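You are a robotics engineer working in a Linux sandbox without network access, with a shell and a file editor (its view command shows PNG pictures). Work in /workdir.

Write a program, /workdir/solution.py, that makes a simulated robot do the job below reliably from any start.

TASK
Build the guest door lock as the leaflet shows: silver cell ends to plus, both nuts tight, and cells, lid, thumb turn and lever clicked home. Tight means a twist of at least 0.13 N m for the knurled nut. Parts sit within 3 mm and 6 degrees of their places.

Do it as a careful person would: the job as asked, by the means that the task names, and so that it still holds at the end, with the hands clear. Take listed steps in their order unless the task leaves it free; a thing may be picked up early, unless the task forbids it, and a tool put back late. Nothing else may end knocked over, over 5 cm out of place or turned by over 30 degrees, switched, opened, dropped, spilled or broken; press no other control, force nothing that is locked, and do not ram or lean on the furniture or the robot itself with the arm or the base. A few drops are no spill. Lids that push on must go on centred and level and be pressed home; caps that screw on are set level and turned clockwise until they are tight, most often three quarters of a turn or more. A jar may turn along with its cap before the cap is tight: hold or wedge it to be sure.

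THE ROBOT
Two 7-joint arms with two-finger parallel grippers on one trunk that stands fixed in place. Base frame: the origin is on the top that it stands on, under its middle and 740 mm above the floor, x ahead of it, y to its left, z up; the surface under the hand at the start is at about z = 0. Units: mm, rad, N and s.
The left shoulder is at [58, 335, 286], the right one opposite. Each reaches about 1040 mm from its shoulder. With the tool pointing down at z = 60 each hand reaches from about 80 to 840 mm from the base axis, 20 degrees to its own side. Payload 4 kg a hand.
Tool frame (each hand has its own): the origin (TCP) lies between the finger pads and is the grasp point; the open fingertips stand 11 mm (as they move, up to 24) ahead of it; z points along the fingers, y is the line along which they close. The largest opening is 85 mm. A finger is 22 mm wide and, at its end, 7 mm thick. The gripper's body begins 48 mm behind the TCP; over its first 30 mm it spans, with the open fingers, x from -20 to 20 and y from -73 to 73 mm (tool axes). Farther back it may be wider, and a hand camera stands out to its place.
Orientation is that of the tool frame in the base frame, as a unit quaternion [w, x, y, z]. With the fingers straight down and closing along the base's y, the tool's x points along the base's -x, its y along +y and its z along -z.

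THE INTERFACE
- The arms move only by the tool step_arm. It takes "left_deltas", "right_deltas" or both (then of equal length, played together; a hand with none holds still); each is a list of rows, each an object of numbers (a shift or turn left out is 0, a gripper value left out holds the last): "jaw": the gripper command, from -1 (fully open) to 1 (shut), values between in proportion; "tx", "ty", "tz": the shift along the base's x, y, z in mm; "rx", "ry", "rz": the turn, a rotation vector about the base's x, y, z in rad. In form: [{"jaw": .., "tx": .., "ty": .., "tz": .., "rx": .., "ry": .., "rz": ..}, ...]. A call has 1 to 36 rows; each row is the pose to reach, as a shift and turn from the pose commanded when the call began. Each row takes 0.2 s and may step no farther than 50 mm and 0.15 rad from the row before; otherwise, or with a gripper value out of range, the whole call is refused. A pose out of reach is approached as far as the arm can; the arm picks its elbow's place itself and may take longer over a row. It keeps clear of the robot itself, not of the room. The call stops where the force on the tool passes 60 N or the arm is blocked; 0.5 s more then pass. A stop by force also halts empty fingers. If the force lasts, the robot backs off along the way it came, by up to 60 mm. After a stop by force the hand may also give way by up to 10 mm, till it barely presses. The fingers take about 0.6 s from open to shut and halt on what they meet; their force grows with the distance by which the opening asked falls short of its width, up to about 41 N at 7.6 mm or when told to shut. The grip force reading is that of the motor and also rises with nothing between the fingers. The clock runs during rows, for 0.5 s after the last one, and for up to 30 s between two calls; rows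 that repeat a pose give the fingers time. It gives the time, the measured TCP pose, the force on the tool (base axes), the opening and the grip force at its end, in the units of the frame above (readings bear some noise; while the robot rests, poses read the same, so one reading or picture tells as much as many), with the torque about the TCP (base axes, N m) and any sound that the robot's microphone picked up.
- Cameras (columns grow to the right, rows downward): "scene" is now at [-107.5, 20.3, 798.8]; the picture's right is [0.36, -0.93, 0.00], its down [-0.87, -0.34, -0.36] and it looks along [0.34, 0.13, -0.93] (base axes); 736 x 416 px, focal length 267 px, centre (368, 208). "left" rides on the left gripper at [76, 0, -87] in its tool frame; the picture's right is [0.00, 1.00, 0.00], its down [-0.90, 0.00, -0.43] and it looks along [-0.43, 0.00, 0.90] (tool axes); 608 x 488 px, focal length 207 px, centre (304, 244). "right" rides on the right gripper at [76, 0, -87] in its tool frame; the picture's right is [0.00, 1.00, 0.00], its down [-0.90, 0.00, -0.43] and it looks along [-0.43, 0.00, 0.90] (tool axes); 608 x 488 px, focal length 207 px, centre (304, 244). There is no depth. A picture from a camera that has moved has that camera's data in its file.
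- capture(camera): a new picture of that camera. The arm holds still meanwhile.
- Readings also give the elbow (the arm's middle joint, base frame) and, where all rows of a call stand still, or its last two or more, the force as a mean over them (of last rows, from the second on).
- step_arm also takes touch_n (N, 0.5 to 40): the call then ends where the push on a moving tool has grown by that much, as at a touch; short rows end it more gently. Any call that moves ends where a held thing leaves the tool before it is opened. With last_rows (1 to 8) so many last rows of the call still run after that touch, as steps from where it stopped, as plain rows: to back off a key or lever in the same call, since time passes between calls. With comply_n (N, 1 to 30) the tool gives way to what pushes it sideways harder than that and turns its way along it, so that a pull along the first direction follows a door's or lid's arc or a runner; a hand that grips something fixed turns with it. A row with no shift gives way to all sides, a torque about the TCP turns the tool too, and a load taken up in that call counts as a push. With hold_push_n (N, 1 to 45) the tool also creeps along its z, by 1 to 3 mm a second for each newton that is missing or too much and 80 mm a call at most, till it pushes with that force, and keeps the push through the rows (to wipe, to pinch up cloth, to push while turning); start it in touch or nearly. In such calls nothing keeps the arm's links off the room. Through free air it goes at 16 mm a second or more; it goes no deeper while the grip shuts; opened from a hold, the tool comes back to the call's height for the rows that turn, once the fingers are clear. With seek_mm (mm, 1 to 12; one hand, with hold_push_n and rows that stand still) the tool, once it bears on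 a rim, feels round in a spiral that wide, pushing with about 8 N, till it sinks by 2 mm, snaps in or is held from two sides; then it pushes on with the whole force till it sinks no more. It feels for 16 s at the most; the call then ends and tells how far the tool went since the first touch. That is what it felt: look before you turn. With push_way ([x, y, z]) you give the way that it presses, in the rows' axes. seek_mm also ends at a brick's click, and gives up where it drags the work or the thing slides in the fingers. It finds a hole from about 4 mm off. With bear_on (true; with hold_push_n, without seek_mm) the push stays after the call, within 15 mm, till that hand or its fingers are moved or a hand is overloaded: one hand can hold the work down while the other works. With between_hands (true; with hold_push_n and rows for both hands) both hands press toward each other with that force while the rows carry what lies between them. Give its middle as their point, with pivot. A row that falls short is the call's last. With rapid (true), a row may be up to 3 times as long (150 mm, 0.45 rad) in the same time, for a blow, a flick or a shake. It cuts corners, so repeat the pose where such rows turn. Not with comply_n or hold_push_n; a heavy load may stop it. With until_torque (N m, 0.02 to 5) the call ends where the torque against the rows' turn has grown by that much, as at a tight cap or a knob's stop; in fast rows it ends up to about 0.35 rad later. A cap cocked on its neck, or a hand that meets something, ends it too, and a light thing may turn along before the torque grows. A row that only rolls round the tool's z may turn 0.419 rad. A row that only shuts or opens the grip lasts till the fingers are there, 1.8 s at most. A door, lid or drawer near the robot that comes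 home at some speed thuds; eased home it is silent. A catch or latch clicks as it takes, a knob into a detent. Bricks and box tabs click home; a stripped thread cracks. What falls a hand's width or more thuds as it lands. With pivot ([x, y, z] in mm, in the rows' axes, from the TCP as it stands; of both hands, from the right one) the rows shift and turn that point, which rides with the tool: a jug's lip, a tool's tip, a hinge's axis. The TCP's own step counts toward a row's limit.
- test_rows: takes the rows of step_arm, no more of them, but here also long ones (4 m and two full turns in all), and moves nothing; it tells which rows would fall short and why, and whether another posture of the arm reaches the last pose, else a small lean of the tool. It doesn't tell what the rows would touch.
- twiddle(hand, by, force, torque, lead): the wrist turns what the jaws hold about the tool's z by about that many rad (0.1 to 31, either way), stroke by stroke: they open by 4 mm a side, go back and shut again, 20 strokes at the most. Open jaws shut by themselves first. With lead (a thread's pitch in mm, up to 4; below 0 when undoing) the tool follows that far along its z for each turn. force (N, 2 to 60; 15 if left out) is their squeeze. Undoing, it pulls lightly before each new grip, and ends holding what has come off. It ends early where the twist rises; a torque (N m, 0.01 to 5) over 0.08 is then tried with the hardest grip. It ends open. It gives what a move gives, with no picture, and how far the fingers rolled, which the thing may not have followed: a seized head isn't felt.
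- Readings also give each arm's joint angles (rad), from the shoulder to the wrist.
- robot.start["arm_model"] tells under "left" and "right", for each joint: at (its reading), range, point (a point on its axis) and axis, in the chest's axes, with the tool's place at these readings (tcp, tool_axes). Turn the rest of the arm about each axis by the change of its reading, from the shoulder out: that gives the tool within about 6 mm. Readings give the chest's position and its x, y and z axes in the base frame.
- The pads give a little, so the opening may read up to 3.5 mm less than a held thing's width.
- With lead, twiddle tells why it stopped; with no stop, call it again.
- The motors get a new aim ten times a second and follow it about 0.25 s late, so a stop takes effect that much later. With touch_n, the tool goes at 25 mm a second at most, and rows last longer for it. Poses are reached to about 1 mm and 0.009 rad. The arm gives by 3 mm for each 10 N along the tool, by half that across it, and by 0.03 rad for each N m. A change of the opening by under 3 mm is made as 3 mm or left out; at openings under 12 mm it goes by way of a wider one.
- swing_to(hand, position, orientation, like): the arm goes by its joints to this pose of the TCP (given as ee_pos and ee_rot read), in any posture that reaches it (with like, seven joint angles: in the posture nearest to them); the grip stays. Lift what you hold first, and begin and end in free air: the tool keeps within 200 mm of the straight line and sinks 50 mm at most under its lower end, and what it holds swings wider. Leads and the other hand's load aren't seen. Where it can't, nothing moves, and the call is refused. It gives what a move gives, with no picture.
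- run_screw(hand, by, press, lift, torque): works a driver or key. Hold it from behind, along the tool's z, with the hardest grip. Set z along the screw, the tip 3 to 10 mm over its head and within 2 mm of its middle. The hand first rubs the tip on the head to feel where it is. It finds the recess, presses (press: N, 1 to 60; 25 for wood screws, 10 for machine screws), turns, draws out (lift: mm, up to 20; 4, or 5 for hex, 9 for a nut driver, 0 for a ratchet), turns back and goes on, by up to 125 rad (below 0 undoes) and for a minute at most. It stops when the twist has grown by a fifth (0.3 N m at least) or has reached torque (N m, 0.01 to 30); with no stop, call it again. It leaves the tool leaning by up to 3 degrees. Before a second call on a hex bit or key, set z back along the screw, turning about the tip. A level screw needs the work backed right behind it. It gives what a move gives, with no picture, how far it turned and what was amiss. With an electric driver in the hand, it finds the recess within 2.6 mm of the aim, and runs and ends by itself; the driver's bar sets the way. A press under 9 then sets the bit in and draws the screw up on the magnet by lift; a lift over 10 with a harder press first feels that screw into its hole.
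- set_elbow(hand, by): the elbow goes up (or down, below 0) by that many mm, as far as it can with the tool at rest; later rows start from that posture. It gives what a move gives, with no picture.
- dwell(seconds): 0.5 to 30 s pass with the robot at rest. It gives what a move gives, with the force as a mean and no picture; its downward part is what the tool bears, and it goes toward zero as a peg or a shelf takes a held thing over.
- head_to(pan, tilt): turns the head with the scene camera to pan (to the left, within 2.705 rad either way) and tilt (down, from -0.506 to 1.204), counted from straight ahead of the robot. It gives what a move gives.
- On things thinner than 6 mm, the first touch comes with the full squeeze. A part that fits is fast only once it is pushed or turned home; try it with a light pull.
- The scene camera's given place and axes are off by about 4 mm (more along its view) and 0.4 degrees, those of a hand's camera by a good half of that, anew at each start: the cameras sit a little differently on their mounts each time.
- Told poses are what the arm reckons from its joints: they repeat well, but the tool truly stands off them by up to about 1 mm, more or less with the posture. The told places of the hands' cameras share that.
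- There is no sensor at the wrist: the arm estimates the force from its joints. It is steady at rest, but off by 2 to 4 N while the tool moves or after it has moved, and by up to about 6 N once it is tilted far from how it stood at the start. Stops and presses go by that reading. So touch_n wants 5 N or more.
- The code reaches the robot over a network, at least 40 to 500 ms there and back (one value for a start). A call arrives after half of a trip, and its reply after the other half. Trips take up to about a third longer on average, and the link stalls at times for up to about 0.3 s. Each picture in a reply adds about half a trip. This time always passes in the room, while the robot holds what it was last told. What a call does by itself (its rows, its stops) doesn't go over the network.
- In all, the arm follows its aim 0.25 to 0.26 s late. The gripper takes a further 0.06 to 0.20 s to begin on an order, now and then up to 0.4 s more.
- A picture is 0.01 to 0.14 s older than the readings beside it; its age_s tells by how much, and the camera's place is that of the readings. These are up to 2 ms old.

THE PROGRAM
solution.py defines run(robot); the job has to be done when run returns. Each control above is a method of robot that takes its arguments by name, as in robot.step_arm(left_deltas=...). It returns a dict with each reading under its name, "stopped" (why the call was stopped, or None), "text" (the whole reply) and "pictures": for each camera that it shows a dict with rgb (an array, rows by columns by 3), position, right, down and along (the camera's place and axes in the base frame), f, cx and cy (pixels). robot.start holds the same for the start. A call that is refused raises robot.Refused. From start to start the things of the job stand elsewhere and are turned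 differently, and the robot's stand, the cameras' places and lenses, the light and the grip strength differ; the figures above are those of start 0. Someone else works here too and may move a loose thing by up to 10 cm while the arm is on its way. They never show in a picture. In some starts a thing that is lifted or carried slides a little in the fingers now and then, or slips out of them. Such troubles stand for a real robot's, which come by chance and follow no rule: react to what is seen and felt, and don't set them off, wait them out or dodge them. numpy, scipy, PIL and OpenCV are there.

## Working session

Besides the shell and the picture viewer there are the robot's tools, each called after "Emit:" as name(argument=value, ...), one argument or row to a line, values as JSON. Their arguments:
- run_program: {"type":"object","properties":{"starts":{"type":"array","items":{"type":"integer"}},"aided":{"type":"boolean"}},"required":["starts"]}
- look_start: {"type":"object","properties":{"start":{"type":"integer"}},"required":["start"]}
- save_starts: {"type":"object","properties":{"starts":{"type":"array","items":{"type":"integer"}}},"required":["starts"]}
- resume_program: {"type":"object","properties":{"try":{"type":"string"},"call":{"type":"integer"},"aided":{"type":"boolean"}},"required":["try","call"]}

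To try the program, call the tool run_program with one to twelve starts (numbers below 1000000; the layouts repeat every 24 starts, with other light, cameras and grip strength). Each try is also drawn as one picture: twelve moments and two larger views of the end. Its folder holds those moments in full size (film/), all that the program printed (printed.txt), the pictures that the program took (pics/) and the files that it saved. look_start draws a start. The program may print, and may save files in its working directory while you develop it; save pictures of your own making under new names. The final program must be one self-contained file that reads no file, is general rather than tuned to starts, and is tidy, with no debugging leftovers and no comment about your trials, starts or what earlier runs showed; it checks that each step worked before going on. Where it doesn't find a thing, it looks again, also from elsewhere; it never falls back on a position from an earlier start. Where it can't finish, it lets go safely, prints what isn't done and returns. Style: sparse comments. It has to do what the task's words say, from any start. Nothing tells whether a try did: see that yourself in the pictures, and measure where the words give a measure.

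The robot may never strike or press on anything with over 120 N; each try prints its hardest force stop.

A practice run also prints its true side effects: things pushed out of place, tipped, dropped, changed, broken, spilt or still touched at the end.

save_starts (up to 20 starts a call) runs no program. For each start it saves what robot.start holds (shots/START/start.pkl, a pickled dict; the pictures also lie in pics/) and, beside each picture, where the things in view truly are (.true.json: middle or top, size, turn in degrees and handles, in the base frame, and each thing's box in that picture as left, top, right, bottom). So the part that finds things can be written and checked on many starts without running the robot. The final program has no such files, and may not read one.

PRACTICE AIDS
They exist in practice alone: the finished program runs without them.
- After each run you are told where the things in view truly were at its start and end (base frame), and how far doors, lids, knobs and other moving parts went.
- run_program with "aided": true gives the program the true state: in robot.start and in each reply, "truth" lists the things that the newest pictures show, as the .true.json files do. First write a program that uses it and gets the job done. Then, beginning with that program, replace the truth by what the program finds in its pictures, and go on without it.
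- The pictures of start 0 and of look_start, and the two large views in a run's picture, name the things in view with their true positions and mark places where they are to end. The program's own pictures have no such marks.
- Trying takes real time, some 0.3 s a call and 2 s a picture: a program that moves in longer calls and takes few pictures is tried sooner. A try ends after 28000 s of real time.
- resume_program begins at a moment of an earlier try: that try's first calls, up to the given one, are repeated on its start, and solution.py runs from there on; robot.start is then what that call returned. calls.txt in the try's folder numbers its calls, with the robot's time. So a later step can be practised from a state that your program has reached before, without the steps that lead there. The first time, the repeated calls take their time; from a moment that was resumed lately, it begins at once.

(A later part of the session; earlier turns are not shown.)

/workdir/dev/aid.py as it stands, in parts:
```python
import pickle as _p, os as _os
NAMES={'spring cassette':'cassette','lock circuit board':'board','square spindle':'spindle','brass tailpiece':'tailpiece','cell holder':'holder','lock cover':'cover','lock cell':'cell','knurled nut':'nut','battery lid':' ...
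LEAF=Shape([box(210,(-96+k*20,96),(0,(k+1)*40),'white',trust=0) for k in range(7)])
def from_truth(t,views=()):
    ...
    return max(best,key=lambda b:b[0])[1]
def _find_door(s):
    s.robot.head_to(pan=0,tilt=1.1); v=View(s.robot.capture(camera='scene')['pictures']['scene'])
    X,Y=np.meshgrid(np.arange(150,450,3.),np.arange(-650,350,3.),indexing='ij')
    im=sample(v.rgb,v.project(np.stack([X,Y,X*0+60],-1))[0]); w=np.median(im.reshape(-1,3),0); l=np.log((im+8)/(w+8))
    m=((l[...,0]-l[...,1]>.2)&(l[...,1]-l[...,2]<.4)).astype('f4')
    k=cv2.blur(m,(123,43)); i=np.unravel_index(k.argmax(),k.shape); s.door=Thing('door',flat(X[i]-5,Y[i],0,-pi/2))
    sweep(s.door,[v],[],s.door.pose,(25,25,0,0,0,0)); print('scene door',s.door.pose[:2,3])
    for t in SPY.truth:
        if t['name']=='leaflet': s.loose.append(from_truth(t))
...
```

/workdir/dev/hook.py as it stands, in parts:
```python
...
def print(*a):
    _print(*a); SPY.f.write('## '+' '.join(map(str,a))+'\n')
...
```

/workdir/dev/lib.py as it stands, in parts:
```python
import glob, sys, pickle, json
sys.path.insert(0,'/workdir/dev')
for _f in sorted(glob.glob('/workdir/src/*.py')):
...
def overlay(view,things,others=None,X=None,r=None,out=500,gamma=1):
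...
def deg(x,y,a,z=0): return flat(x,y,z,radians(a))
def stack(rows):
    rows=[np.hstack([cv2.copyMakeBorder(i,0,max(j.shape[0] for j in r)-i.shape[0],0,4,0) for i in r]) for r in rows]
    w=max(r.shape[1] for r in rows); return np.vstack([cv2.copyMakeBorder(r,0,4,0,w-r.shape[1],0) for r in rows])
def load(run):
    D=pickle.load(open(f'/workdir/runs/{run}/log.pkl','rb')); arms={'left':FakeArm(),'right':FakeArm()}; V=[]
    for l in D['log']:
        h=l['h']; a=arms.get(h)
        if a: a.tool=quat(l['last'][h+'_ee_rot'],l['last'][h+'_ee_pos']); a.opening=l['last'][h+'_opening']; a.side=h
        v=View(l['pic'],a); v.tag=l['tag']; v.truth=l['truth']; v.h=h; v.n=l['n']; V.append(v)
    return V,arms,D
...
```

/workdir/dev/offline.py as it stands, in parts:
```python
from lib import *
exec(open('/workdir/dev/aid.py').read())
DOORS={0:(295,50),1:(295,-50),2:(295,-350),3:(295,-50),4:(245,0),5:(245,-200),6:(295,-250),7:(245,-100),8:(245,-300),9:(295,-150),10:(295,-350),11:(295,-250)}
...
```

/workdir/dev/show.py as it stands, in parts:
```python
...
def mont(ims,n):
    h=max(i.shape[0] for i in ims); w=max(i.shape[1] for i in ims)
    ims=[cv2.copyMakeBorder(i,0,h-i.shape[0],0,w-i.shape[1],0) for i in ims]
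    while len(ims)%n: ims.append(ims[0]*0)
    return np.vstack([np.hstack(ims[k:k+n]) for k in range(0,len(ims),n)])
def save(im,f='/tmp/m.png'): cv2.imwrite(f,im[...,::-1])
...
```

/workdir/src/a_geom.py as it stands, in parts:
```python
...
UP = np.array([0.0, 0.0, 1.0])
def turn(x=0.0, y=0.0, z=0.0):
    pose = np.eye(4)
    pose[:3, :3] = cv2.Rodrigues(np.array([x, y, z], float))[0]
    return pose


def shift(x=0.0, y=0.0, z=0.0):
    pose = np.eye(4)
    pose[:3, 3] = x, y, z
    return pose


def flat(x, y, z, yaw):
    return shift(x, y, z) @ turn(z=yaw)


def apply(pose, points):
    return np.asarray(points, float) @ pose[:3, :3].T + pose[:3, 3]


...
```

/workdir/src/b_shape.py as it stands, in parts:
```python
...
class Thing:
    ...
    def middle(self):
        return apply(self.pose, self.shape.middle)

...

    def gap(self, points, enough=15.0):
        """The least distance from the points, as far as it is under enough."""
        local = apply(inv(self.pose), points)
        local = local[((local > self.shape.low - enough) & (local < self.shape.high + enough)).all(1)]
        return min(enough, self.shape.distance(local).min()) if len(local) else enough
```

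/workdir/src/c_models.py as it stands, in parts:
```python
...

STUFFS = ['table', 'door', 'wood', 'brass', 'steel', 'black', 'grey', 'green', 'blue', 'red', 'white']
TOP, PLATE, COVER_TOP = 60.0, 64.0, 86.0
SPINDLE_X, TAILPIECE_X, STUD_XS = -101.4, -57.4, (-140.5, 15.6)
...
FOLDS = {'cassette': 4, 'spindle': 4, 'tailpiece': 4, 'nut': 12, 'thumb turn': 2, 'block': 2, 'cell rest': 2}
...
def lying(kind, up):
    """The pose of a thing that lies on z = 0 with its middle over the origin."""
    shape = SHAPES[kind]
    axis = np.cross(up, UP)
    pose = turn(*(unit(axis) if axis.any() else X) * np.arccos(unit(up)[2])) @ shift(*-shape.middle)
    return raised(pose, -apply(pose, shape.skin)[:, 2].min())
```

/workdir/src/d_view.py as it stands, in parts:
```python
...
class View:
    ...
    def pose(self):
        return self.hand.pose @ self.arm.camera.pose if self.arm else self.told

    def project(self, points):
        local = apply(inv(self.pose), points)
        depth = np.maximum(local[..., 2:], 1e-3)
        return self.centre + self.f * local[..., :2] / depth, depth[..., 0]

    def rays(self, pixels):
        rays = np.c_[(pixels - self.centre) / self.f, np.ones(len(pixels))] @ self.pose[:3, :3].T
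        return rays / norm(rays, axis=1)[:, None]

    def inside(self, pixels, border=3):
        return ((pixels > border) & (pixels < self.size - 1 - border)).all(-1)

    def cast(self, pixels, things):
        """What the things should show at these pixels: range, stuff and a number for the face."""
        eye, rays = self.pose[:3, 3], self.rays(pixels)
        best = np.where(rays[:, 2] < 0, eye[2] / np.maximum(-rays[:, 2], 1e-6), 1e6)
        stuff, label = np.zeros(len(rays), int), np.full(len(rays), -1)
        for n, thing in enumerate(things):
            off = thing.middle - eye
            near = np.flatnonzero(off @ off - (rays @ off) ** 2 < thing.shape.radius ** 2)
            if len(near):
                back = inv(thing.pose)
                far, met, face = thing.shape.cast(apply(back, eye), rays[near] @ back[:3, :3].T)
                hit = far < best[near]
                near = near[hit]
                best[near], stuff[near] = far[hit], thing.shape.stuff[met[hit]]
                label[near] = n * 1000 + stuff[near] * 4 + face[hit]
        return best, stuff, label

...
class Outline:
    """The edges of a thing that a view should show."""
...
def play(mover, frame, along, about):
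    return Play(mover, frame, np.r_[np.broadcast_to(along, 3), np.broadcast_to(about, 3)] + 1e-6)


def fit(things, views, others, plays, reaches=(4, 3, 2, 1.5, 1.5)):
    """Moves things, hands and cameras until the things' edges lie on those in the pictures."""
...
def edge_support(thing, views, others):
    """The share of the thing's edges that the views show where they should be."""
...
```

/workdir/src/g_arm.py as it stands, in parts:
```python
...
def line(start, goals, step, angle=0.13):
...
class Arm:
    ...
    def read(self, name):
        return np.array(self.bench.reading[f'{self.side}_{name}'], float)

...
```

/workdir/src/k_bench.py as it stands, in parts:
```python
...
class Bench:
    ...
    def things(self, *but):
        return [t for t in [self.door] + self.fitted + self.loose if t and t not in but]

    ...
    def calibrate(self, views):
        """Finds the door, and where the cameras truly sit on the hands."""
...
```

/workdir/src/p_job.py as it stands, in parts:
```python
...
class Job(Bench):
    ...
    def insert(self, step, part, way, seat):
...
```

View /tmp/m.png

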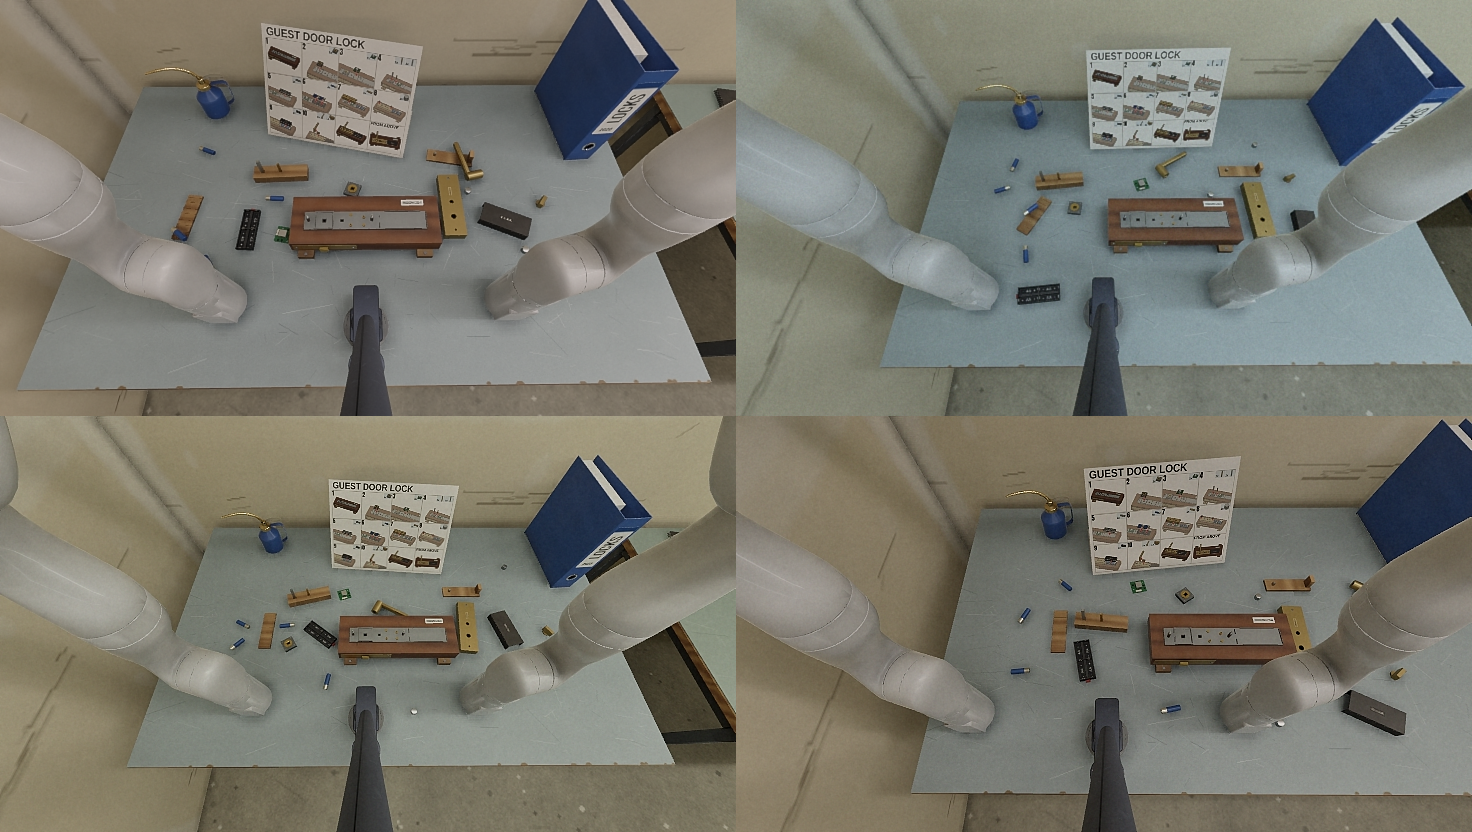

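```bash
cd /workdir/dev; cat > det.py <<'EOF'
from lib import *
import io,contextlib,os
DOORS={0:(295,50),1:(295,-50),2:(295,-350),3:(295,-50),4:(245,0),5:(245,-200),6:(295,-250),7:(245,-100),8:(245,-300),9:(295,-150),10:(295,-350),11:(295,-250)}
exec(open('/workdir/dev/aid.py').read().split('def _find_door')[0])
def views_of(b,L):
    V=[]
    for l in L:
        a=[a for a in b.arms if a.side==l['h']]; b.reading=l['last']
        v=View(l['pic'],a[0] if a else None); v.truth=l['truth']; v.tag=l['tag']; V.append(v)
    return V
def surveyed(run):
    D=pickle.load(open(f'/workdir/runs/{run}/log.pkl','rb')); b=Job(SimpleNamespace(start=D['start'])); s=int(run.split('start')[1])%24
    L=D['log'][:15]; V=views_of(b,L); b.scene=V[0]; V=V[1:]
    c=f'/workdir/runs/{run}/cal.pkl'
    if os.path.exists(c):
        d,cams,hands=pickle.load(open(c,'rb')); b.door=Thing('door',d)
        for a,p in zip(b.arms,cams): a.camera.pose=p
        for v,p in zip(V,hands): v.hand.pose=p
    else:
        b.door=Thing('door',deg(*DOORS[s],-90)); b.calibrate(V)
        pickle.dump((b.door.pose,[a.camera.pose for a in b.arms],[v.hand.pose for v in V]),open(c,'wb'))
    seen=[]
    for l in L[::-1]:
        for t in l['truth'] or []:
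            if not any(u['name']==t['name'] and (t['name'] not in('lock cell','knurled nut') or norm(np.subtract(u['centre'],t['centre']))<10) for u in seen): seen.append(t)
    b.truth=seen
    return b,V
def true_things(run,b,V):
    c=f'/workdir/runs/{run}/true.pkl'
    if os.path.exists(c): return [Thing(k,p) for k,p in pickle.load(open(c,'rb'))]
    T=[th for th in (from_truth(t,V) for t in b.truth if t['name']!='leaflet') if th]
    for t in T:
        if t.kind=='lever rest': t.pose=t.pose@turn(z=0)
        vs=sorted(V,key=lambda v:norm(v.pose[:3,3]-t.middle))[:5]
        k=.15 if t.kind=='lever' else .002
        fit([t],vs,T+[b.door],[play(t,shift(*t.middle),(1,1,.3 if k<.1 else 3),(k,k,.02))])
    pickle.dump([(t.kind,t.pose) for t in T],open(c,'wb')); return T
EOF
cat > /tmp/c1.py <<'EOF'
import sys; sys.path.insert(0,'/workdir/dev')
from det import *
R=[]
for s in map(int,sys.argv[1:]):
    run=f'016_start{s}'; b,V=surveyed(run); T=true_things(run,b,V)
    print(s,' '.join('%s %.2f'%(t.kind[:5],edge_support(t,sorted(V,key=lambda v:norm(v.pose[:3,3]-t.middle))[:5],T+[b.door])) for t in T),flush=True)
    for vi,v in enumerate(V):
        px=np.stack(np.meshgrid(np.arange(0,608,2.),np.arange(0,488,2.)),-1); things=T+[b.door,v.hand,b.body]
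        far,stuff,label=v.cast(px.reshape(-1,2),things); P=v.pose[:3,3]+v.rays(px.reshape(-1,2))*far[:,None]
        lab=label.reshape(244,304).astype('f4'); ok=(cv2.dilate(lab,np.ones((3,3)))==cv2.erode(lab,np.ones((3,3)))).ravel()|(np.isin(label//1000,[i for i,t in enumerate(things) if t.kind in('nut','cell','spindle','tailpiece')]))
        rgb=v.rgb[::2,::2].reshape(-1,3); d=P-b.door.pose[:3,3]
        tab=ok&(label<0)&(np.abs(d[:,1])<580)&(d[:,0]<230)&(d[:,0]>-330)
        w=np.median(rgb[tab],0)
        keep=(ok&(label>=0)&(label//1000!=len(things)-2)&((label//1000<len(T))|(np.random.rand(len(ok))<.05)))|(tab&(np.random.rand(len(ok))<.02))
        R.append((s,vi,w,rgb[keep],stuff[keep],np.array(['table' if l<0 else things[l//1000].kind for l in label[keep]]),(label%4)[keep]))
pickle.dump(R,open(f'/tmp/col{sys.argv[1]}.pkl','wb'))
EOF
python3 /tmp/c1.py 24 25 26 27 28 29 > /tmp/o1 & python3 /tmp/c1.py 30 31 32 33 34 35 > /tmp/o2; wait; cat /tmp/o1 /tmp/o2 | cut -c1-260
```

```text
door [295.    49.67  -0.06] -90.03943664505226 0.7664578333207908 [ 4.04  3.18 -3.78 -3.31 -1.69  3.65] [-0.09 -0.13  2.04  6.86 -4.48 -2.08]
24 casse 0.64 board 0.73 spind 0.68 tailp 0.62 holde 0.54 cover 0.84 cell 0.69 cell 0.64 cell 0.65 cell 0.58 nut 0.00 nut 0.52 lid 0.83 thumb 0.51 lever 0.65 block 0.74 cell  0.40 lever 0.59
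door [294.92 -50.17  -0.25] -90.00406048465011 0.7493176684294565 [ 1.7   2.27  2.12  3.37  2.33 -0.59] [ -1.11  -1.43  -2.11  -3.94   4.39 -10.4 ]
25 casse 0.48 board 0.60 spind 0.66 tailp 0.63 holde 0.40 cover 0.69 cell 0.60 cell 0.66 cell 0.65 cell 0.57 nut 0.41 nut 0.55 lid 0.81 thumb 0.54 lever 0.63 cell  0.43 block 0.60 lever 0.54
door [ 294.97 -350.19    0.82] -89.98605900020979 0.8001953337271838 [ 0.19  0.28 -0.51  1.53  1.36  3.67] [-1.01  2.95 -5.28  2.21 -0.41 -0.95]
26 casse 0.85 board 0.80 spind 0.67 holde 0.62 cover 0.88 cell 0.73 cell 0.64 cell 0.74 cell 0.75 nut 0.62 lid 0.86 thumb 0.65 block 0.74 cell  0.54 lever 0.65 tailp 0.65 lever 0.74 nut 0.61
door [294.84 -50.32   0.35] -90.04723708796719 0.7936080626627853 [ 0.67  2.14 -0.38 -3.   -3.7  -4.57] [ 0.6  -0.96 -3.3   1.47  1.66 -3.88]
27 casse 0.76 board 0.80 spind 0.62 tailp 0.58 holde 0.71 cover 0.86 cell 0.72 cell 0.69 cell 0.64 cell 0.77 nut 0.73 lid 0.86 thumb 0.61 lever 0.12 cell  0.52 block 0.75 nut 0.65 lever 0.53
door [245.07  -0.35   0.09] -89.94807766044693 0.6544209326892805 [ 0.12  0.8   1.79  2.17 -1.25 -2.66] [ 0.91 -0.03 -2.02  3.77  2.56  3.83]
28 casse 0.65 board 0.65 spind 0.58 tailp 0.54 holde 0.51 cover 0.66 cell 0.56 cell 0.62 cell 0.61 cell 0.50 nut 0.57 nut 0.52 lid 0.70 thumb 0.70 lever 0.50 block 0.58 cell  0.41 lever 0.45
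door [ 244.58 -200.48    0.28] -90.08423781578634 0.6394714386190599 [ 2.1   0.42  1.63  3.87 -0.23  6.19] [ 1.54 -0.45 -1.83 -2.98 -3.36  4.77]
29 casse 0.63 board 0.74 spind 0.40 holde 0.68 cover 0.77 cell 0.58 cell 0.59 cell 0.67 cell 0.62 nut 0.53 nut 0.59 lid 0.81 thumb 0.51 lever 0.65 lever 0.51 tailp 0.58 cell  0.43 block 0.70
door [ 295.27 -249.66   -0.45] -89.98979781023154 0.7086978030782414 [ 0.67 -0.36  2.65  0.63  0.28 -2.09] [-0.85 -0.2  -3.96  1.4   0.1   0.49]
30 casse 0.67 board 0.79 spind 0.45 tailp 0.42 holde 0.50 cover 0.69 cell 0.74 cell 0.67 cell 0.59 cell 0.71 nut 0.52 lid 0.82 lever 0.28 cell  0.55 block 0.72 lever 0.49 thumb 0.46 nut 0.65
door [245.41 -99.69   0.79] -89.9455068161184 0.6625558398363957 [-0.45  1.81  1.87  2.74 -1.55  0.89] [-1.97  1.09 -0.49 -0.96  5.11 -4.49]
31 casse 0.57 board 0.74 spind 0.48 tailp 0.58 holde 0.51 cover 0.81 cell 0.61 cell 0.57 cell 0.51 cell 0.49 nut 0.00 nut 0.55 lid 0.84 thumb 0.64 lever 0.73 block 0.72 cell  0.44 lever 0.54
door [ 245.17 -300.12    0.25] -90.02571697882513 0.7442960067041362 [-3.66 -1.2  -1.59 -1.37  0.83 -0.01] [-2.59 -0.73  0.36  3.01 -2.6  -1.26]
32 casse 0.73 board 0.68 spind 0.54 tailp 0.59 holde 0.46 cover 0.76 cell 0.53 cell 0.66 cell 0.65 cell 0.68 nut 0.53 nut 0.41 lid 0.77 thumb 0.50 lever 0.55 cell  0.50 block 0.68 lever 0.53
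door [ 295.21 -150.48    0.42] -90.04713592278644 0.7801769097802821 [ 0.92 -0.28 -4.18 -0.96 -2.96  2.03] [ 1.06  2.13  2.38  1.17 -1.06  2.05]
33 casse 0.71 board 0.78 spind 0.79 tailp 0.76 holde 0.60 cover 0.82 cell 0.71 cell 0.68 cell 0.74 cell 0.68 nut 0.58 lid 0.84 thumb 0.61 lever 0.66 cell  0.47 block 0.76 lever 0.65 nut 0.28
door [ 295.07 -350.33    0.41] -90.01967362498549 0.7609994567511185 [ 1.27  0.55 -0.83  0.87  1.46 -1.86] [-2.05  1.49  2.08  0.49  1.23 -2.19]
34 casse 0.68 board 0.75 spind 0.73 tailp 0.64 holde 0.54 cover 0.81 cell 0.66 cell 0.66 cell 0.66 cell 0.73 nut 0.58 nut 0.52 lever 0.22 block 0.74 cell  0.50 lid 0.84 lever 0.48 thumb 0.58
door [ 294.91 -250.35    0.45] -90.03698551325 0.8054774739510568 [-0.33  3.1   1.77 -0.89 -0.36  4.79] [ 1.44 -2.74 -1.91 -2.14 -2.61  1.5 ]
35 casse 0.77 board 0.72 spind 0.64 tailp 0.61 holde 0.63 cover 0.80 cell 0.65 cell 0.71 cell 0.74 cell 0.67 nut 0.69 lid 0.75 thumb 0.62 lever 0.66 cell  0.47 block 0.76 nut 0.56 lever 0.58
```

```bash
cd /workdir/dev; ./p <<'EOF'
R=pickle.load(open('/tmp/col24.pkl','rb'))+pickle.load(open('/tmp/col30.pkl','rb'))
def feat(rgb,w):
    l=np.log((rgb+.12*w)/(1.12*w)); return np.c_[l.mean(1),l[:,0]-l[:,2],l[:,1]-(l[:,0]+l[:,2])/2]
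F=np.vstack([feat(r[3],r[2]) for r in R]); S=np.concatenate([r[4] for r in R]); K=np.concatenate([r[5] for r in R]); FA=np.concatenate([r[6] for r in R]); ST=np.concatenate([np.full(len(r[4]),r[0]) for r in R])
pickle.dump((F,S,K,FA,ST),open('/tmp/feat.pkl','wb'))
for s in range(24,36): print(s,[r[2].round() for r in R if r[0]==s][::5])
ims=[]
for s,n in enumerate(STUFFS):
    for k in sorted(set(K[S==s])):
        m=(S==s)&(K==k)
        if m.sum()<300: continue
        print('%-6s %-10s %6d'%(n,k,m.sum()),np.median(F[m],0),(np.percentile(F[m],84,axis=0)-np.percentile(F[m],16,axis=0))/2)
        a=np.histogram2d(-F[m,0],F[m,1],(60,60),((-.8,2.2),(-1.2,1.4)))[0]; c=np.histogram2d(-F[m,2],F[m,1],(40,60),((-.6,.5),(-1.2,1.4)))[0]
        im=np.vstack([a/a.max(),c/c.max()])**.5; im=cv2.applyColorMap(cv2.resize((im*255).astype('u1'),None,fx=3,fy=3,interpolation=0),cv2.COLORMAP_VIRIDIS)[...,::-1].copy()
        cv2.line(im,(83,0),(83,300),(90,90,90)); cv2.line(im,(0,48),(180,48),(90,90,90)); cv2.line(im,(0,245),(180,245),(90,90,90)); cv2.rectangle(im,(0,0),(179,299),(255,255,255))
        cv2.putText(im,n+' '+k,(3,12),0,.45,(255,255,255)); ims.append(im)
save(mont(ims,8))
EOF
```

```text
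24 [array([144., 150., 147.], dtype=float32), array([161., 166., 163.], dtype=float32), array([176., 175., 163.], dtype=float32)]
25 [array([112., 117., 115.], dtype=float32), array([130., 136., 134.], dtype=float32), array([134., 133., 129.], dtype=float32)]
26 [array([156., 158., 153.], dtype=float32), array([160., 162., 157.], dtype=float32), array([154., 150., 143.], dtype=float32)]
27 [array([127., 140., 145.], dtype=float32), array([137., 150., 156.], dtype=float32), array([123., 128., 126.], dtype=float32)]
28 [array([118., 119., 117.], dtype=float32), array([129., 130., 128.], dtype=float32), array([120., 127., 125.], dtype=float32)]
29 [array([123., 132., 131.], dtype=float32), array([136., 145., 144.], dtype=float32), array([129., 140., 142.], dtype=float32)]
30 [array([116., 123., 123.], dtype=float32), array([121., 129., 129.], dtype=float32), array([153., 158., 154.], dtype=float32)]
31 [array([143., 152., 148.], dtype=float32), array([131., 140., 135.], dtype=float32), array([119., 124., 117.], dtype=float32)]
32 [array([133., 139., 138.], dtype=float32), array([139., 144., 143.], dtype=float32), array([130., 129., 119.], dtype=float32)]
33 [array([167., 170., 166.], dtype=float32), array([163., 166., 162.], dtype=float32), array([162., 171., 173.], dtype=float32)]
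34 [array([114., 124., 121.], dtype=float32), array([100., 109., 107.], dtype=float32), array([117., 121., 115.], dtype=float32)]
35 [array([138., 144., 143.], dtype=float32), array([141., 148., 146.], dtype=float32), array([137., 142., 139.], dtype=float32)]
table  table       74557 [ 0.  0. -0.] [0.07 0.01 0.01]
door   door        44406 [-0.45  0.55 -0.06] [0.17 0.13 0.01]
wood   block       31911 [-0.27  0.58  0.04] [0.23 0.08 0.02]
wood   cell rest   28989 [-0.35  0.62  0.04] [0.13 0.07 0.01]
wood   door          808 [-0.33  0.41 -0.  ] [0.3  0.16 0.02]
wood   lever rest  26647 [-0.21  0.54  0.03] [0.14 0.09 0.02]
brass  cassette      472 [-0.32  0.86  0.2 ] [0.07 0.05 0.01]
brass  cover      105879 [-0.17  0.53  0.1 ] [0.33 0.14 0.03]
brass  lever       16152 [-0.3   0.58  0.12] [0.31 0.16 0.04]
brass  tailpiece    1632 [-0.7   0.92  0.12] [0.29 0.24 0.05]
brass  thumb turn   1266 [-0.21  0.58  0.11] [0.38 0.13 0.03]
steel  board        2267 [-0.01  0.12 -0.  ] [0.17 0.06 0.02]
steel  cell         8258 [-0.13  0.14  0.02] [0.25 0.08 0.02]
steel  door        20828 [-0.03  0.06 -0.01] [0.17 0.04 0.01]
steel  nut          5357 [-0.19  0.02 -0.  ] [0.36 0.05 0.02]
steel  spindle      2782 [-0.47  0.25  0.01] [0.26 0.24 0.01]
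black  cover         681 [-2.1   0.14  0.  ] [0.22 0.2  0.05]
black  holder      26699 [-0.99  0.05 -0.01] [0.33 0.04 0.01]
grey   body         9238 [-0.58 -0.01 -0.01] [0.49 0.1  0.03]
grey   cassette     3449 [-0.49  0.09  0.  ] [0.27 0.09 0.01]
grey   lid         47265 [-0.52  0.1  -0.01] [0.44 0.03 0.02]
green  board        2855 [-0.64 -0.07  0.39] [0.15 0.05 0.1 ]
blue   cell        20671 [-0.53 -0.53 -0.06] [0.24 0.2  0.02]
white  body        18974 [-0.19  0.1  -0.  ] [0.16 0.05 0.01]
white  door          727 [ 0.21  0.08 -0.01] [0.15 0.02 0.01]
```

View /tmp/m.png

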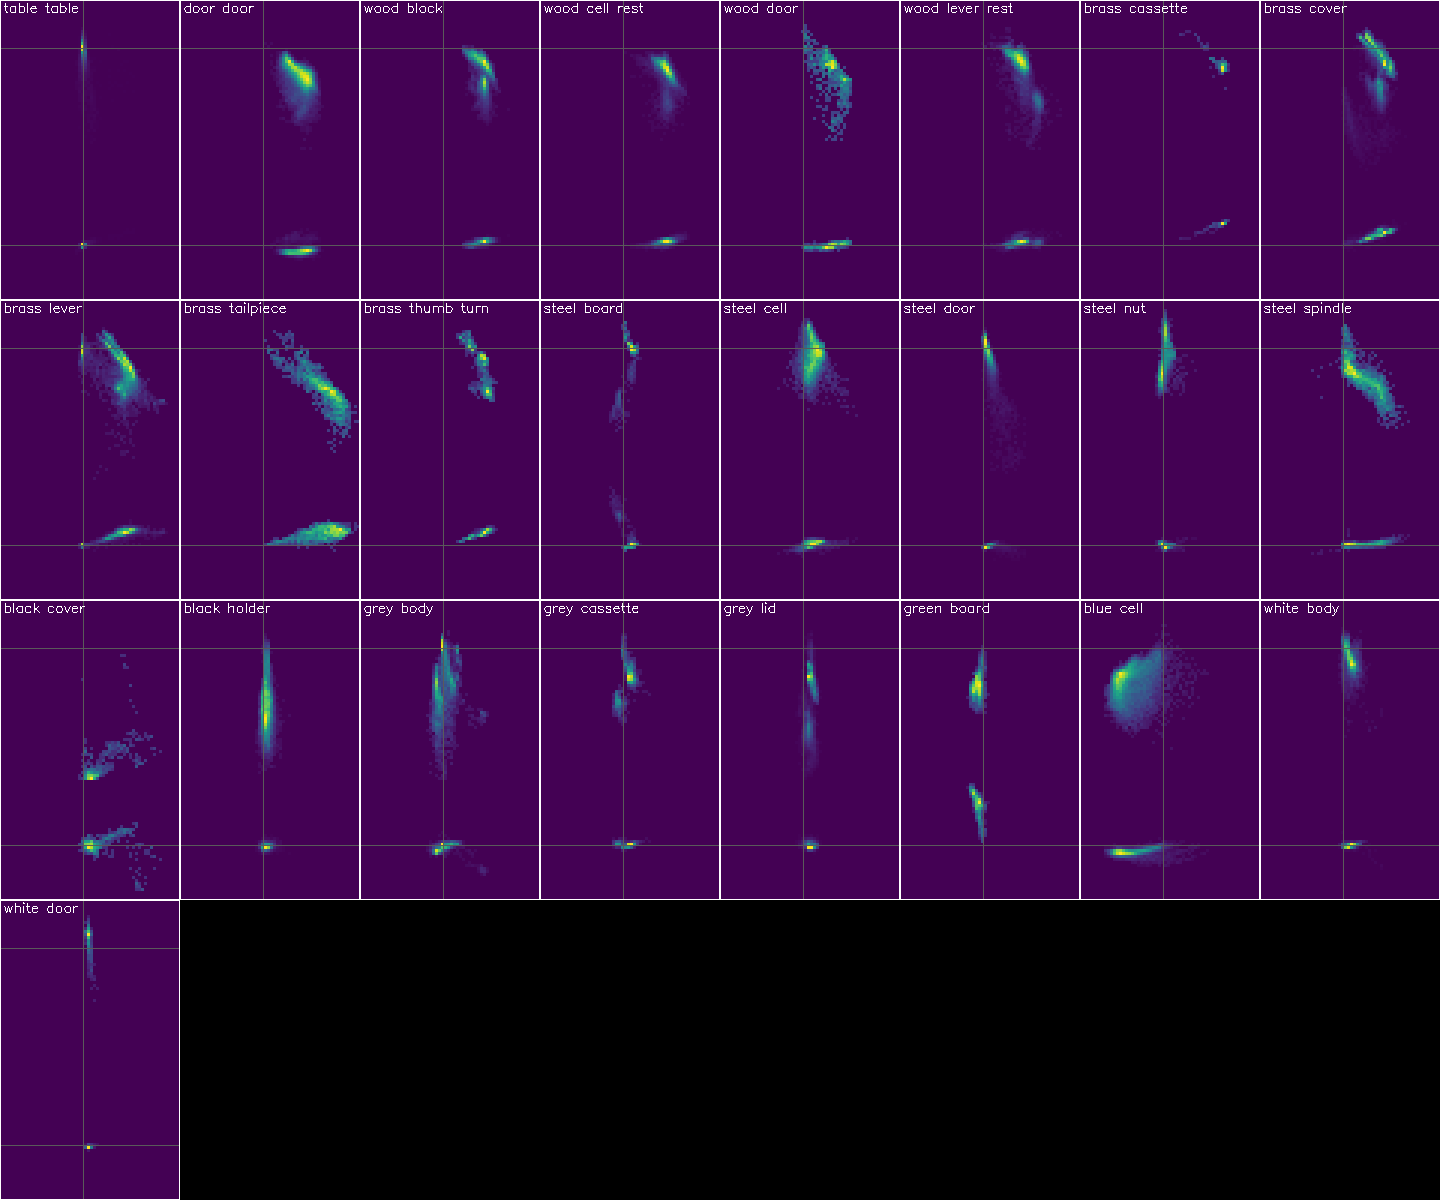

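```bash
cd /workdir/dev; ./p <<'EOF'
from det import *
rows=[]
for s in (27,28,30,34):
    run=f'016_start{s}'; b,V=surveyed(run); T=true_things(run,b,V)
    t=[t for t in T if t.kind=='lever'][0]; print([u for u in b.truth if 'lever' in u['name']])
    vs=[v for v in V if len(Outline(t,v,T+[b.door]).points)>150]
    vs=sorted(vs,key=lambda v:norm(v.pose[:3,3]-t.middle))[:4]
    rows.append([overlay(v,[u for u in T if u.kind=='lever rest'],T,t.middle,100,330) for v in vs])
save(stack(rows))
EOF
```

```text
[{'name': 'door lever', 'centre': [412.0, -292.0, 18.0], 'size': [26.0, 128.0, 46.0], 'yaw': 107.0, 'tilt': 88, 'foot_top_z': [-1.0, 36.0]}, {'name': 'lever rest', 'centre': [454.0, -341.0, 20.0], 'size': [40.0, 134.0, 40.0], 'yaw': -163.0, 'tilt': 0, 'foot_top_z': [0.0, 40.0]}]
[{'name': 'door lever', 'centre': [457.0, -298.0, 18.0], 'size': [26.0, 128.0, 46.0], 'yaw': -170.0, 'tilt': 90, 'foot_top_z': [-1.0, 37.0]}, {'name': 'lever rest', 'centre': [474.0, -251.0, 20.0], 'size': [40.0, 134.0, 40.0], 'yaw': 169.0, 'tilt': 0, 'foot_top_z': [0.0, 40.0]}]
[{'name': 'door lever', 'centre': [519.0, -426.0, 16.0], 'size': [26.0, 128.0, 46.0], 'yaw': -54.0, 'tilt': 90, 'foot_top_z': [-4.0, 35.0]}, {'name': 'lever rest', 'centre': [505.0, -447.0, 20.0], 'size': [40.0, 134.0, 40.0], 'yaw': -155.0, 'tilt': 0, 'foot_top_z': [0.0, 40.0]}]
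[{'name': 'door lever', 'centre': [588.0, -609.0, 17.0], 'size': [26.0, 128.0, 46.0], 'yaw': -43.0, 'tilt': 91, 'foot_top_z': [-1.0, 35.0]}, {'name': 'lever rest', 'centre': [558.0, -557.0, 20.0], 'size': [40.0, 134.0, 40.0], 'yaw': -161.0, 'tilt': 0, 'foot_top_z': [0.0, 40.0]}]
```

View /tmp/m.png

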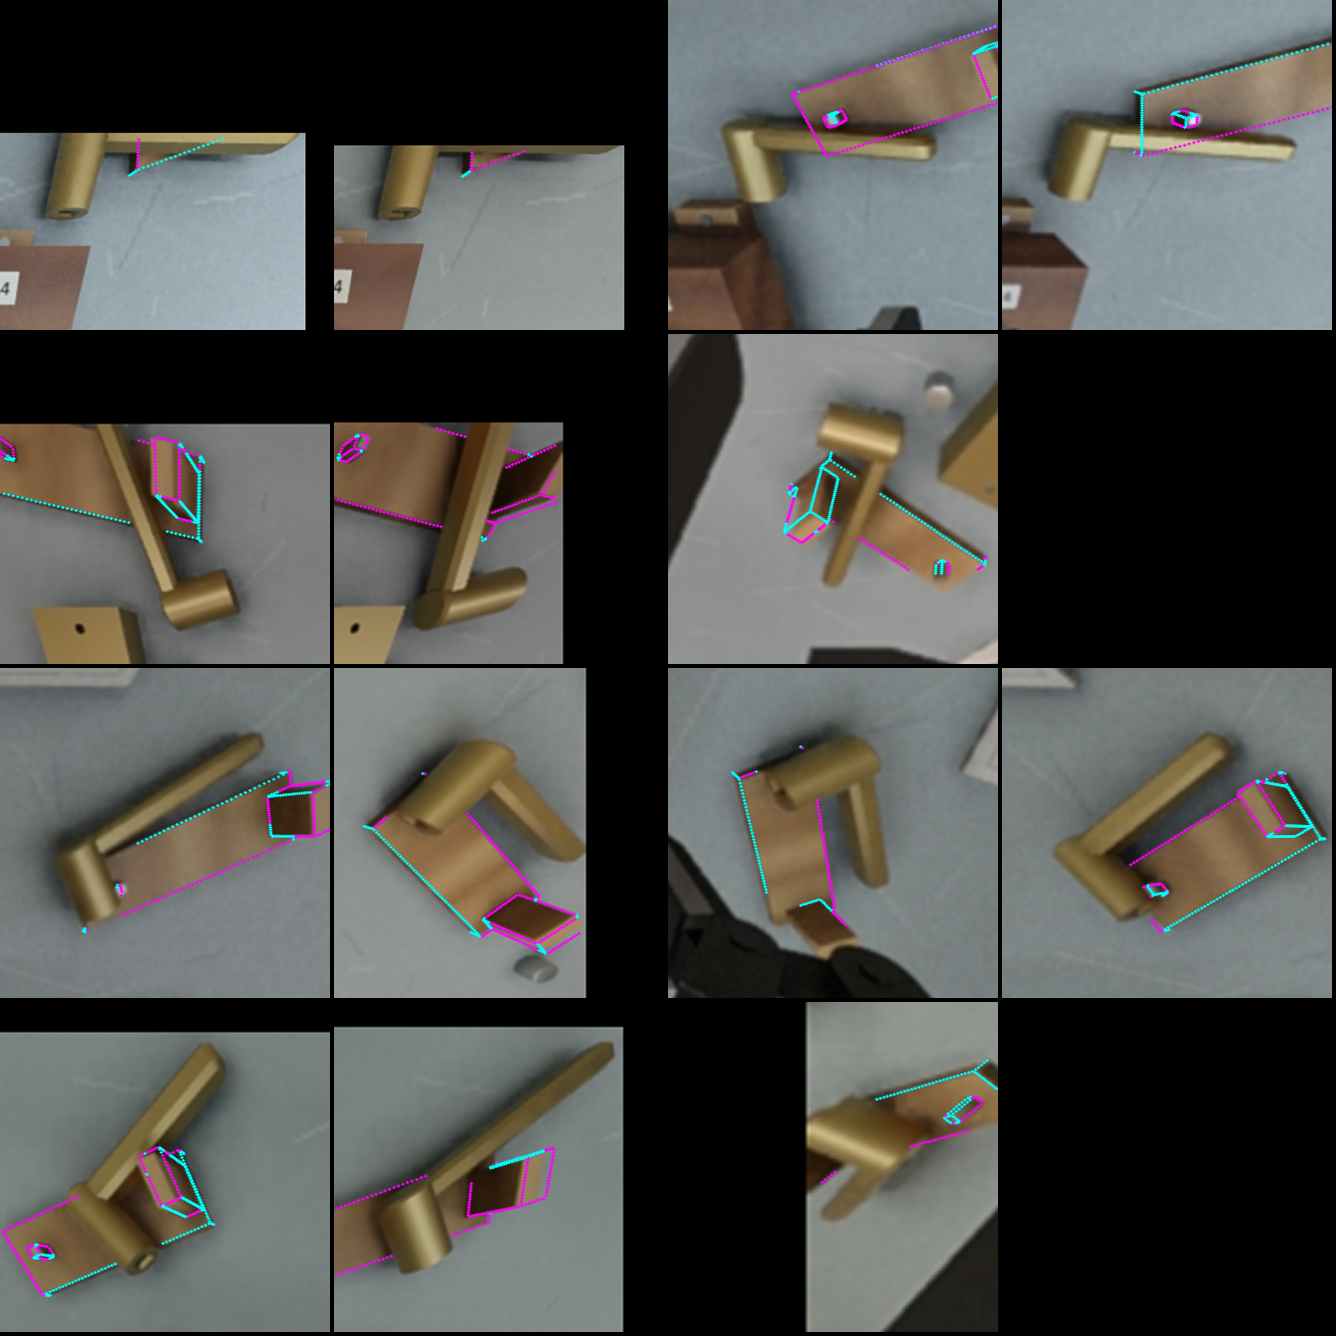

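```bash
cd /workdir; python3 - <<'EOF'
s=open('src/b_shape.py').read()
s=s.replace('''    def gap(self, points, enough=15.0):''','''    def cast(self, eye, rays, limits):
        """The rays that meet the thing within their limits, how far they go, and the stuff and face they meet."""
        off, back = self.middle - eye, inv(self.pose)
        near = np.flatnonzero(off @ off - (rays @ off) ** 2 < self.shape.radius ** 2)
        if not len(near):
            return near, near, near, near
        far, met, face = self.shape.cast(apply(back, eye), rays[near] @ back[:3, :3].T)
        hit = far < limits[near]
        return near[hit], far[hit], self.shape.stuff[met[hit]], face[hit]

    def gap(self, points, enough=15.0):''')
open('src/b_shape.py','w').write(s)
s=open('src/d_view.py').read()
a=s.index("            off = thing.middle - eye\n"); b=s.index("        return best, stuff, label")
s=s[:a]+'''            met, far, shown, face = thing.cast(eye, rays, best)
            best[met], stuff[met], label[met] = far, shown, n * 1000 + shown * 4 + face
'''+s[b:]
open('src/d_view.py','w').write(s)
s=open('src/c_models.py').read()
s=s.replace("""STUFFS = ['table', 'door', 'wood', 'brass', 'steel', 'black', 'grey', 'green', 'blue', 'red', 'white']
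""","""# Each stuff's brightness, redness and greenness against the table, and how much these vary.
COLOURS = {
    'table': (-0.03, 0, 0, 0.12, 0.022, 0.012),
    'door': (-0.45, 0.55, -0.06, 0.25, 0.17, 0.02),
    'wood': (-0.3, 0.58, 0.035, 0.25, 0.14, 0.025),
    'brass': (-0.3, 0.56, 0.11, 0.38, 0.2, 0.035),
    'steel': (-0.1, 0.08, 0, 0.28, 0.07, 0.02),
    'black': (-1.15, 0.06, -0.01, 0.4, 0.07, 0.025),
    'grey': (-0.65, 0.1, -0.01, 0.35, 0.06, 0.02),
    'green': (-0.6, -0.06, 0.33, 0.25, 0.1, 0.13),
    'blue': (-0.55, -0.5, -0.06, 0.28, 0.22, 0.035),
    'red': (-0.6, 0.7, -0.27, 0.3, 0.3, 0.12),
    'white': (0.2, 0.08, -0.01, 0.15, 0.05, 0.02),
}
STUFFS = list(COLOURS)
""")
open('src/c_models.py','w').write(s)
EOF
cat > src/e_find.py <<'EOF'

# ---------------------------------------------------------------- finding things


class Canvas:
    """Which stuff each second pixel of a view looks like, and what the known things would show there."""

    def __init__(self, view, things):
        self.view, self.eye = view, view.pose[:3, 3]
        self.size = view.size // 2
        pixels = np.indices(self.size[::-1]).reshape(2, -1).T[:, ::-1] * 2 + 0.5
        self.rays = view.rays(pixels)
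        self.far, self.stuff, _ = view.cast(pixels, things + [view.hand] * bool(view.arm))
        small = lambda image: cv2.resize(image, tuple(self.size), interpolation=cv2.INTER_AREA).reshape(len(pixels), -1)
        bare = small(view.rgb)[(self.stuff == 0) & (self.far < 3 * self.eye[2])]
        tints = tint(view.rgb, table_colour(bare if len(bare) > 100 else small(view.rgb)))
        odds = np.stack([(1 + (((tints - np.float32(c[:3])) / np.float32(c[3:])) ** 2).sum(2) / 5) ** -4 / np.prod(c[3:])
                         for c in COLOURS.values()], -1).astype(np.float32)
        self.looks = small(odds / (odds.sum(2, keepdims=True) + 0.1))

    @property
    def explained(self):
        return self.looks[np.arange(len(self.stuff)), self.stuff]

    def paint(self, thing):
        met, far, stuff, _ = thing.cast(self.eye, self.rays, self.far)
        self.far[met], self.stuff[met] = far, stuff

    def gains(self, thing):
        """For each pixel that would show the thing, how much better it is explained by that."""
        met, _, stuff, _ = thing.cast(self.eye, self.rays, self.far)
        return self.looks[met, stuff] - self.looks[met, self.stuff[met]]

    def locate(self, points):
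        """The points in view, their pixels, and weights by how near they are."""
        pixels, depth = self.view.project(points)
        seen = np.flatnonzero(self.view.inside(pixels) & (depth > 10))
        at = (pixels[seen] // 2).astype(int) @ [1, self.size[0]]
        reach = norm(points[seen] - self.eye, axis=1)
        free = reach < self.far[at] + 4
        return seen[free], at[free], (300 / reach[free]) ** 2


def tint(rgb, table):
    red, green, blue = np.moveaxis(np.log((rgb / table + 0.12) / 1.12), -1, 0)
    return np.stack([(red + green + blue) / 3, red - blue, green - (red + blue) / 2], -1)


def table_colour(colours):
    """The commonest pale colour."""
    colours = colours[::len(colours) // 1500 + 1] + 1
    tints = tint(colours, np.median(colours, 0)) / [0.15, 0.03, 0.02]
    alike = cdist(tints, tints) < 1
    return np.median(colours[alike[(alike.sum(1) * colours[:, 2] ** 2).argmax()]], 0)


def colour_match(thing, canvases):
    gains = np.concatenate([canvas.gains(thing) for canvas in canvases])
    return gains.sum() / (len(gains) + 10)


def evidence(canvases, points):
    """For each point and stuff, how much better the pictures are explained if it is made of that."""
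    total, weights = np.zeros((len(points), len(STUFFS)), np.float32), np.full(len(points), 0.1)
    for canvas in canvases:
        seen, at, weight = canvas.locate(points)
        total[seen] += weight[:, None] * (canvas.looks[at] - canvas.explained[at, None])
        weights[seen] += weight
    return total / weights[:, None]


def stencils(thing, cell):
    """Seen from above: where the thing shows each of its main stuffs, and a ring around it."""
    half = int(thing.shape.radius / cell) + 4
    points = np.c_[(np.indices((2 * half + 1,) * 2).reshape(2, -1).T - half) * cell, np.full((2 * half + 1) ** 2, -1e5)]
    met, _, stuff, _ = thing.cast(1e5 * UP, points / norm(points, axis=1)[:, None], np.full(len(points), np.inf))
    shown = np.full((2 * half + 1,) * 2, -1)
    shown.flat[met] = stuff
    ring = maximum_filter(shown >= 0, 5) & (shown < 0)
    counts = np.bincount(stuff)
    return {s: np.float32(shown == s) / len(met) for s in np.argsort(-counts)[:2] if counts[s] > len(met) / 10}, np.float32(ring) / len(met)


def likely_poses(kind, up, canvases, ground, count):
    """The poses, lying on a grid of ground points, at which a thing best explains the colours."""
    rest = lying(kind, up)
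    thing, cell = Thing(kind, rest), norm(ground[1, 0, :2] - ground[0, 0, :2])
    maps = evidence(canvases, ground.reshape(-1, 3) + UP * thing.middle[2]).reshape(*ground.shape[:2], -1)
    masks, ring = stencils(thing, cell)
    layers = [(np.float32(maps[..., s]), mask) for s, mask in masks.items()]
    layers.append((np.maximum(layers[0][0], 0), -ring))
    period = 2 * pi / (FOLDS.get(kind, 1) if up[2] else 1)
    yaws = np.arange(0, period - 0.01, min(0.26, 12 / thing.shape.radius))
    scores = []
    for yaw in yaws:
        spin = cv2.getRotationMatrix2D((len(ring) // 2,) * 2, np.degrees(yaw), 1)
        scores.append(sum(cv2.filter2D(image, -1, cv2.warpAffine(mask, spin, ring.shape), borderType=cv2.BORDER_CONSTANT)
                          for image, mask in layers))
    best, found = np.max(scores, 0), []
    for _ in range(count):
        at = np.unravel_index(best.argmax(), best.shape)
        found.append((best[at], flat(*ground[at], yaws[np.argmax([s[at] for s in scores])]) @ rest))
        best[norm(ground[..., :2] - ground[at][:2], axis=2) < thing.shape.radius * 0.7] = -1
    return found
EOF
cd dev; ./p <<'EOF'
from det import *
import time
b,V=surveyed('016_start28'); t=time.time()
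C=[Canvas(v,[b.door,b.body]) for v in V]; print(time.time()-t)
PAL=np.array([(200,200,200),(120,40,30),(200,130,60),(255,230,0),(0,255,255),(0,0,0),(90,60,110),(0,200,0),(0,0,255),(255,0,0),(255,255,255)])
ims=[]
for c in C[:12]:
    ims.append((c.looks@PAL).reshape(244,304,3).astype('u1'))
im=mont(ims,4)
G=np.stack(np.meshgrid(np.arange(-60,720,3.),np.arange(-750,750,3.)+b.door.pose[1,3],[7],indexing='ij'),-1)[:,:,0]
t=time.time(); E=evidence(C,G.reshape(-1,3)).reshape(*G.shape[:2],-1); print(time.time()-t)
o=(np.maximum(E,0)@(PAL-128.)+128).clip(0,255).astype('u1')[::-1,::-1]
save(stack([[im],[cv2.resize(o,None,fx=2.43,fy=2.43)]]))
EOF
```

```text
4.498593807220459
0.16863417625427246
```

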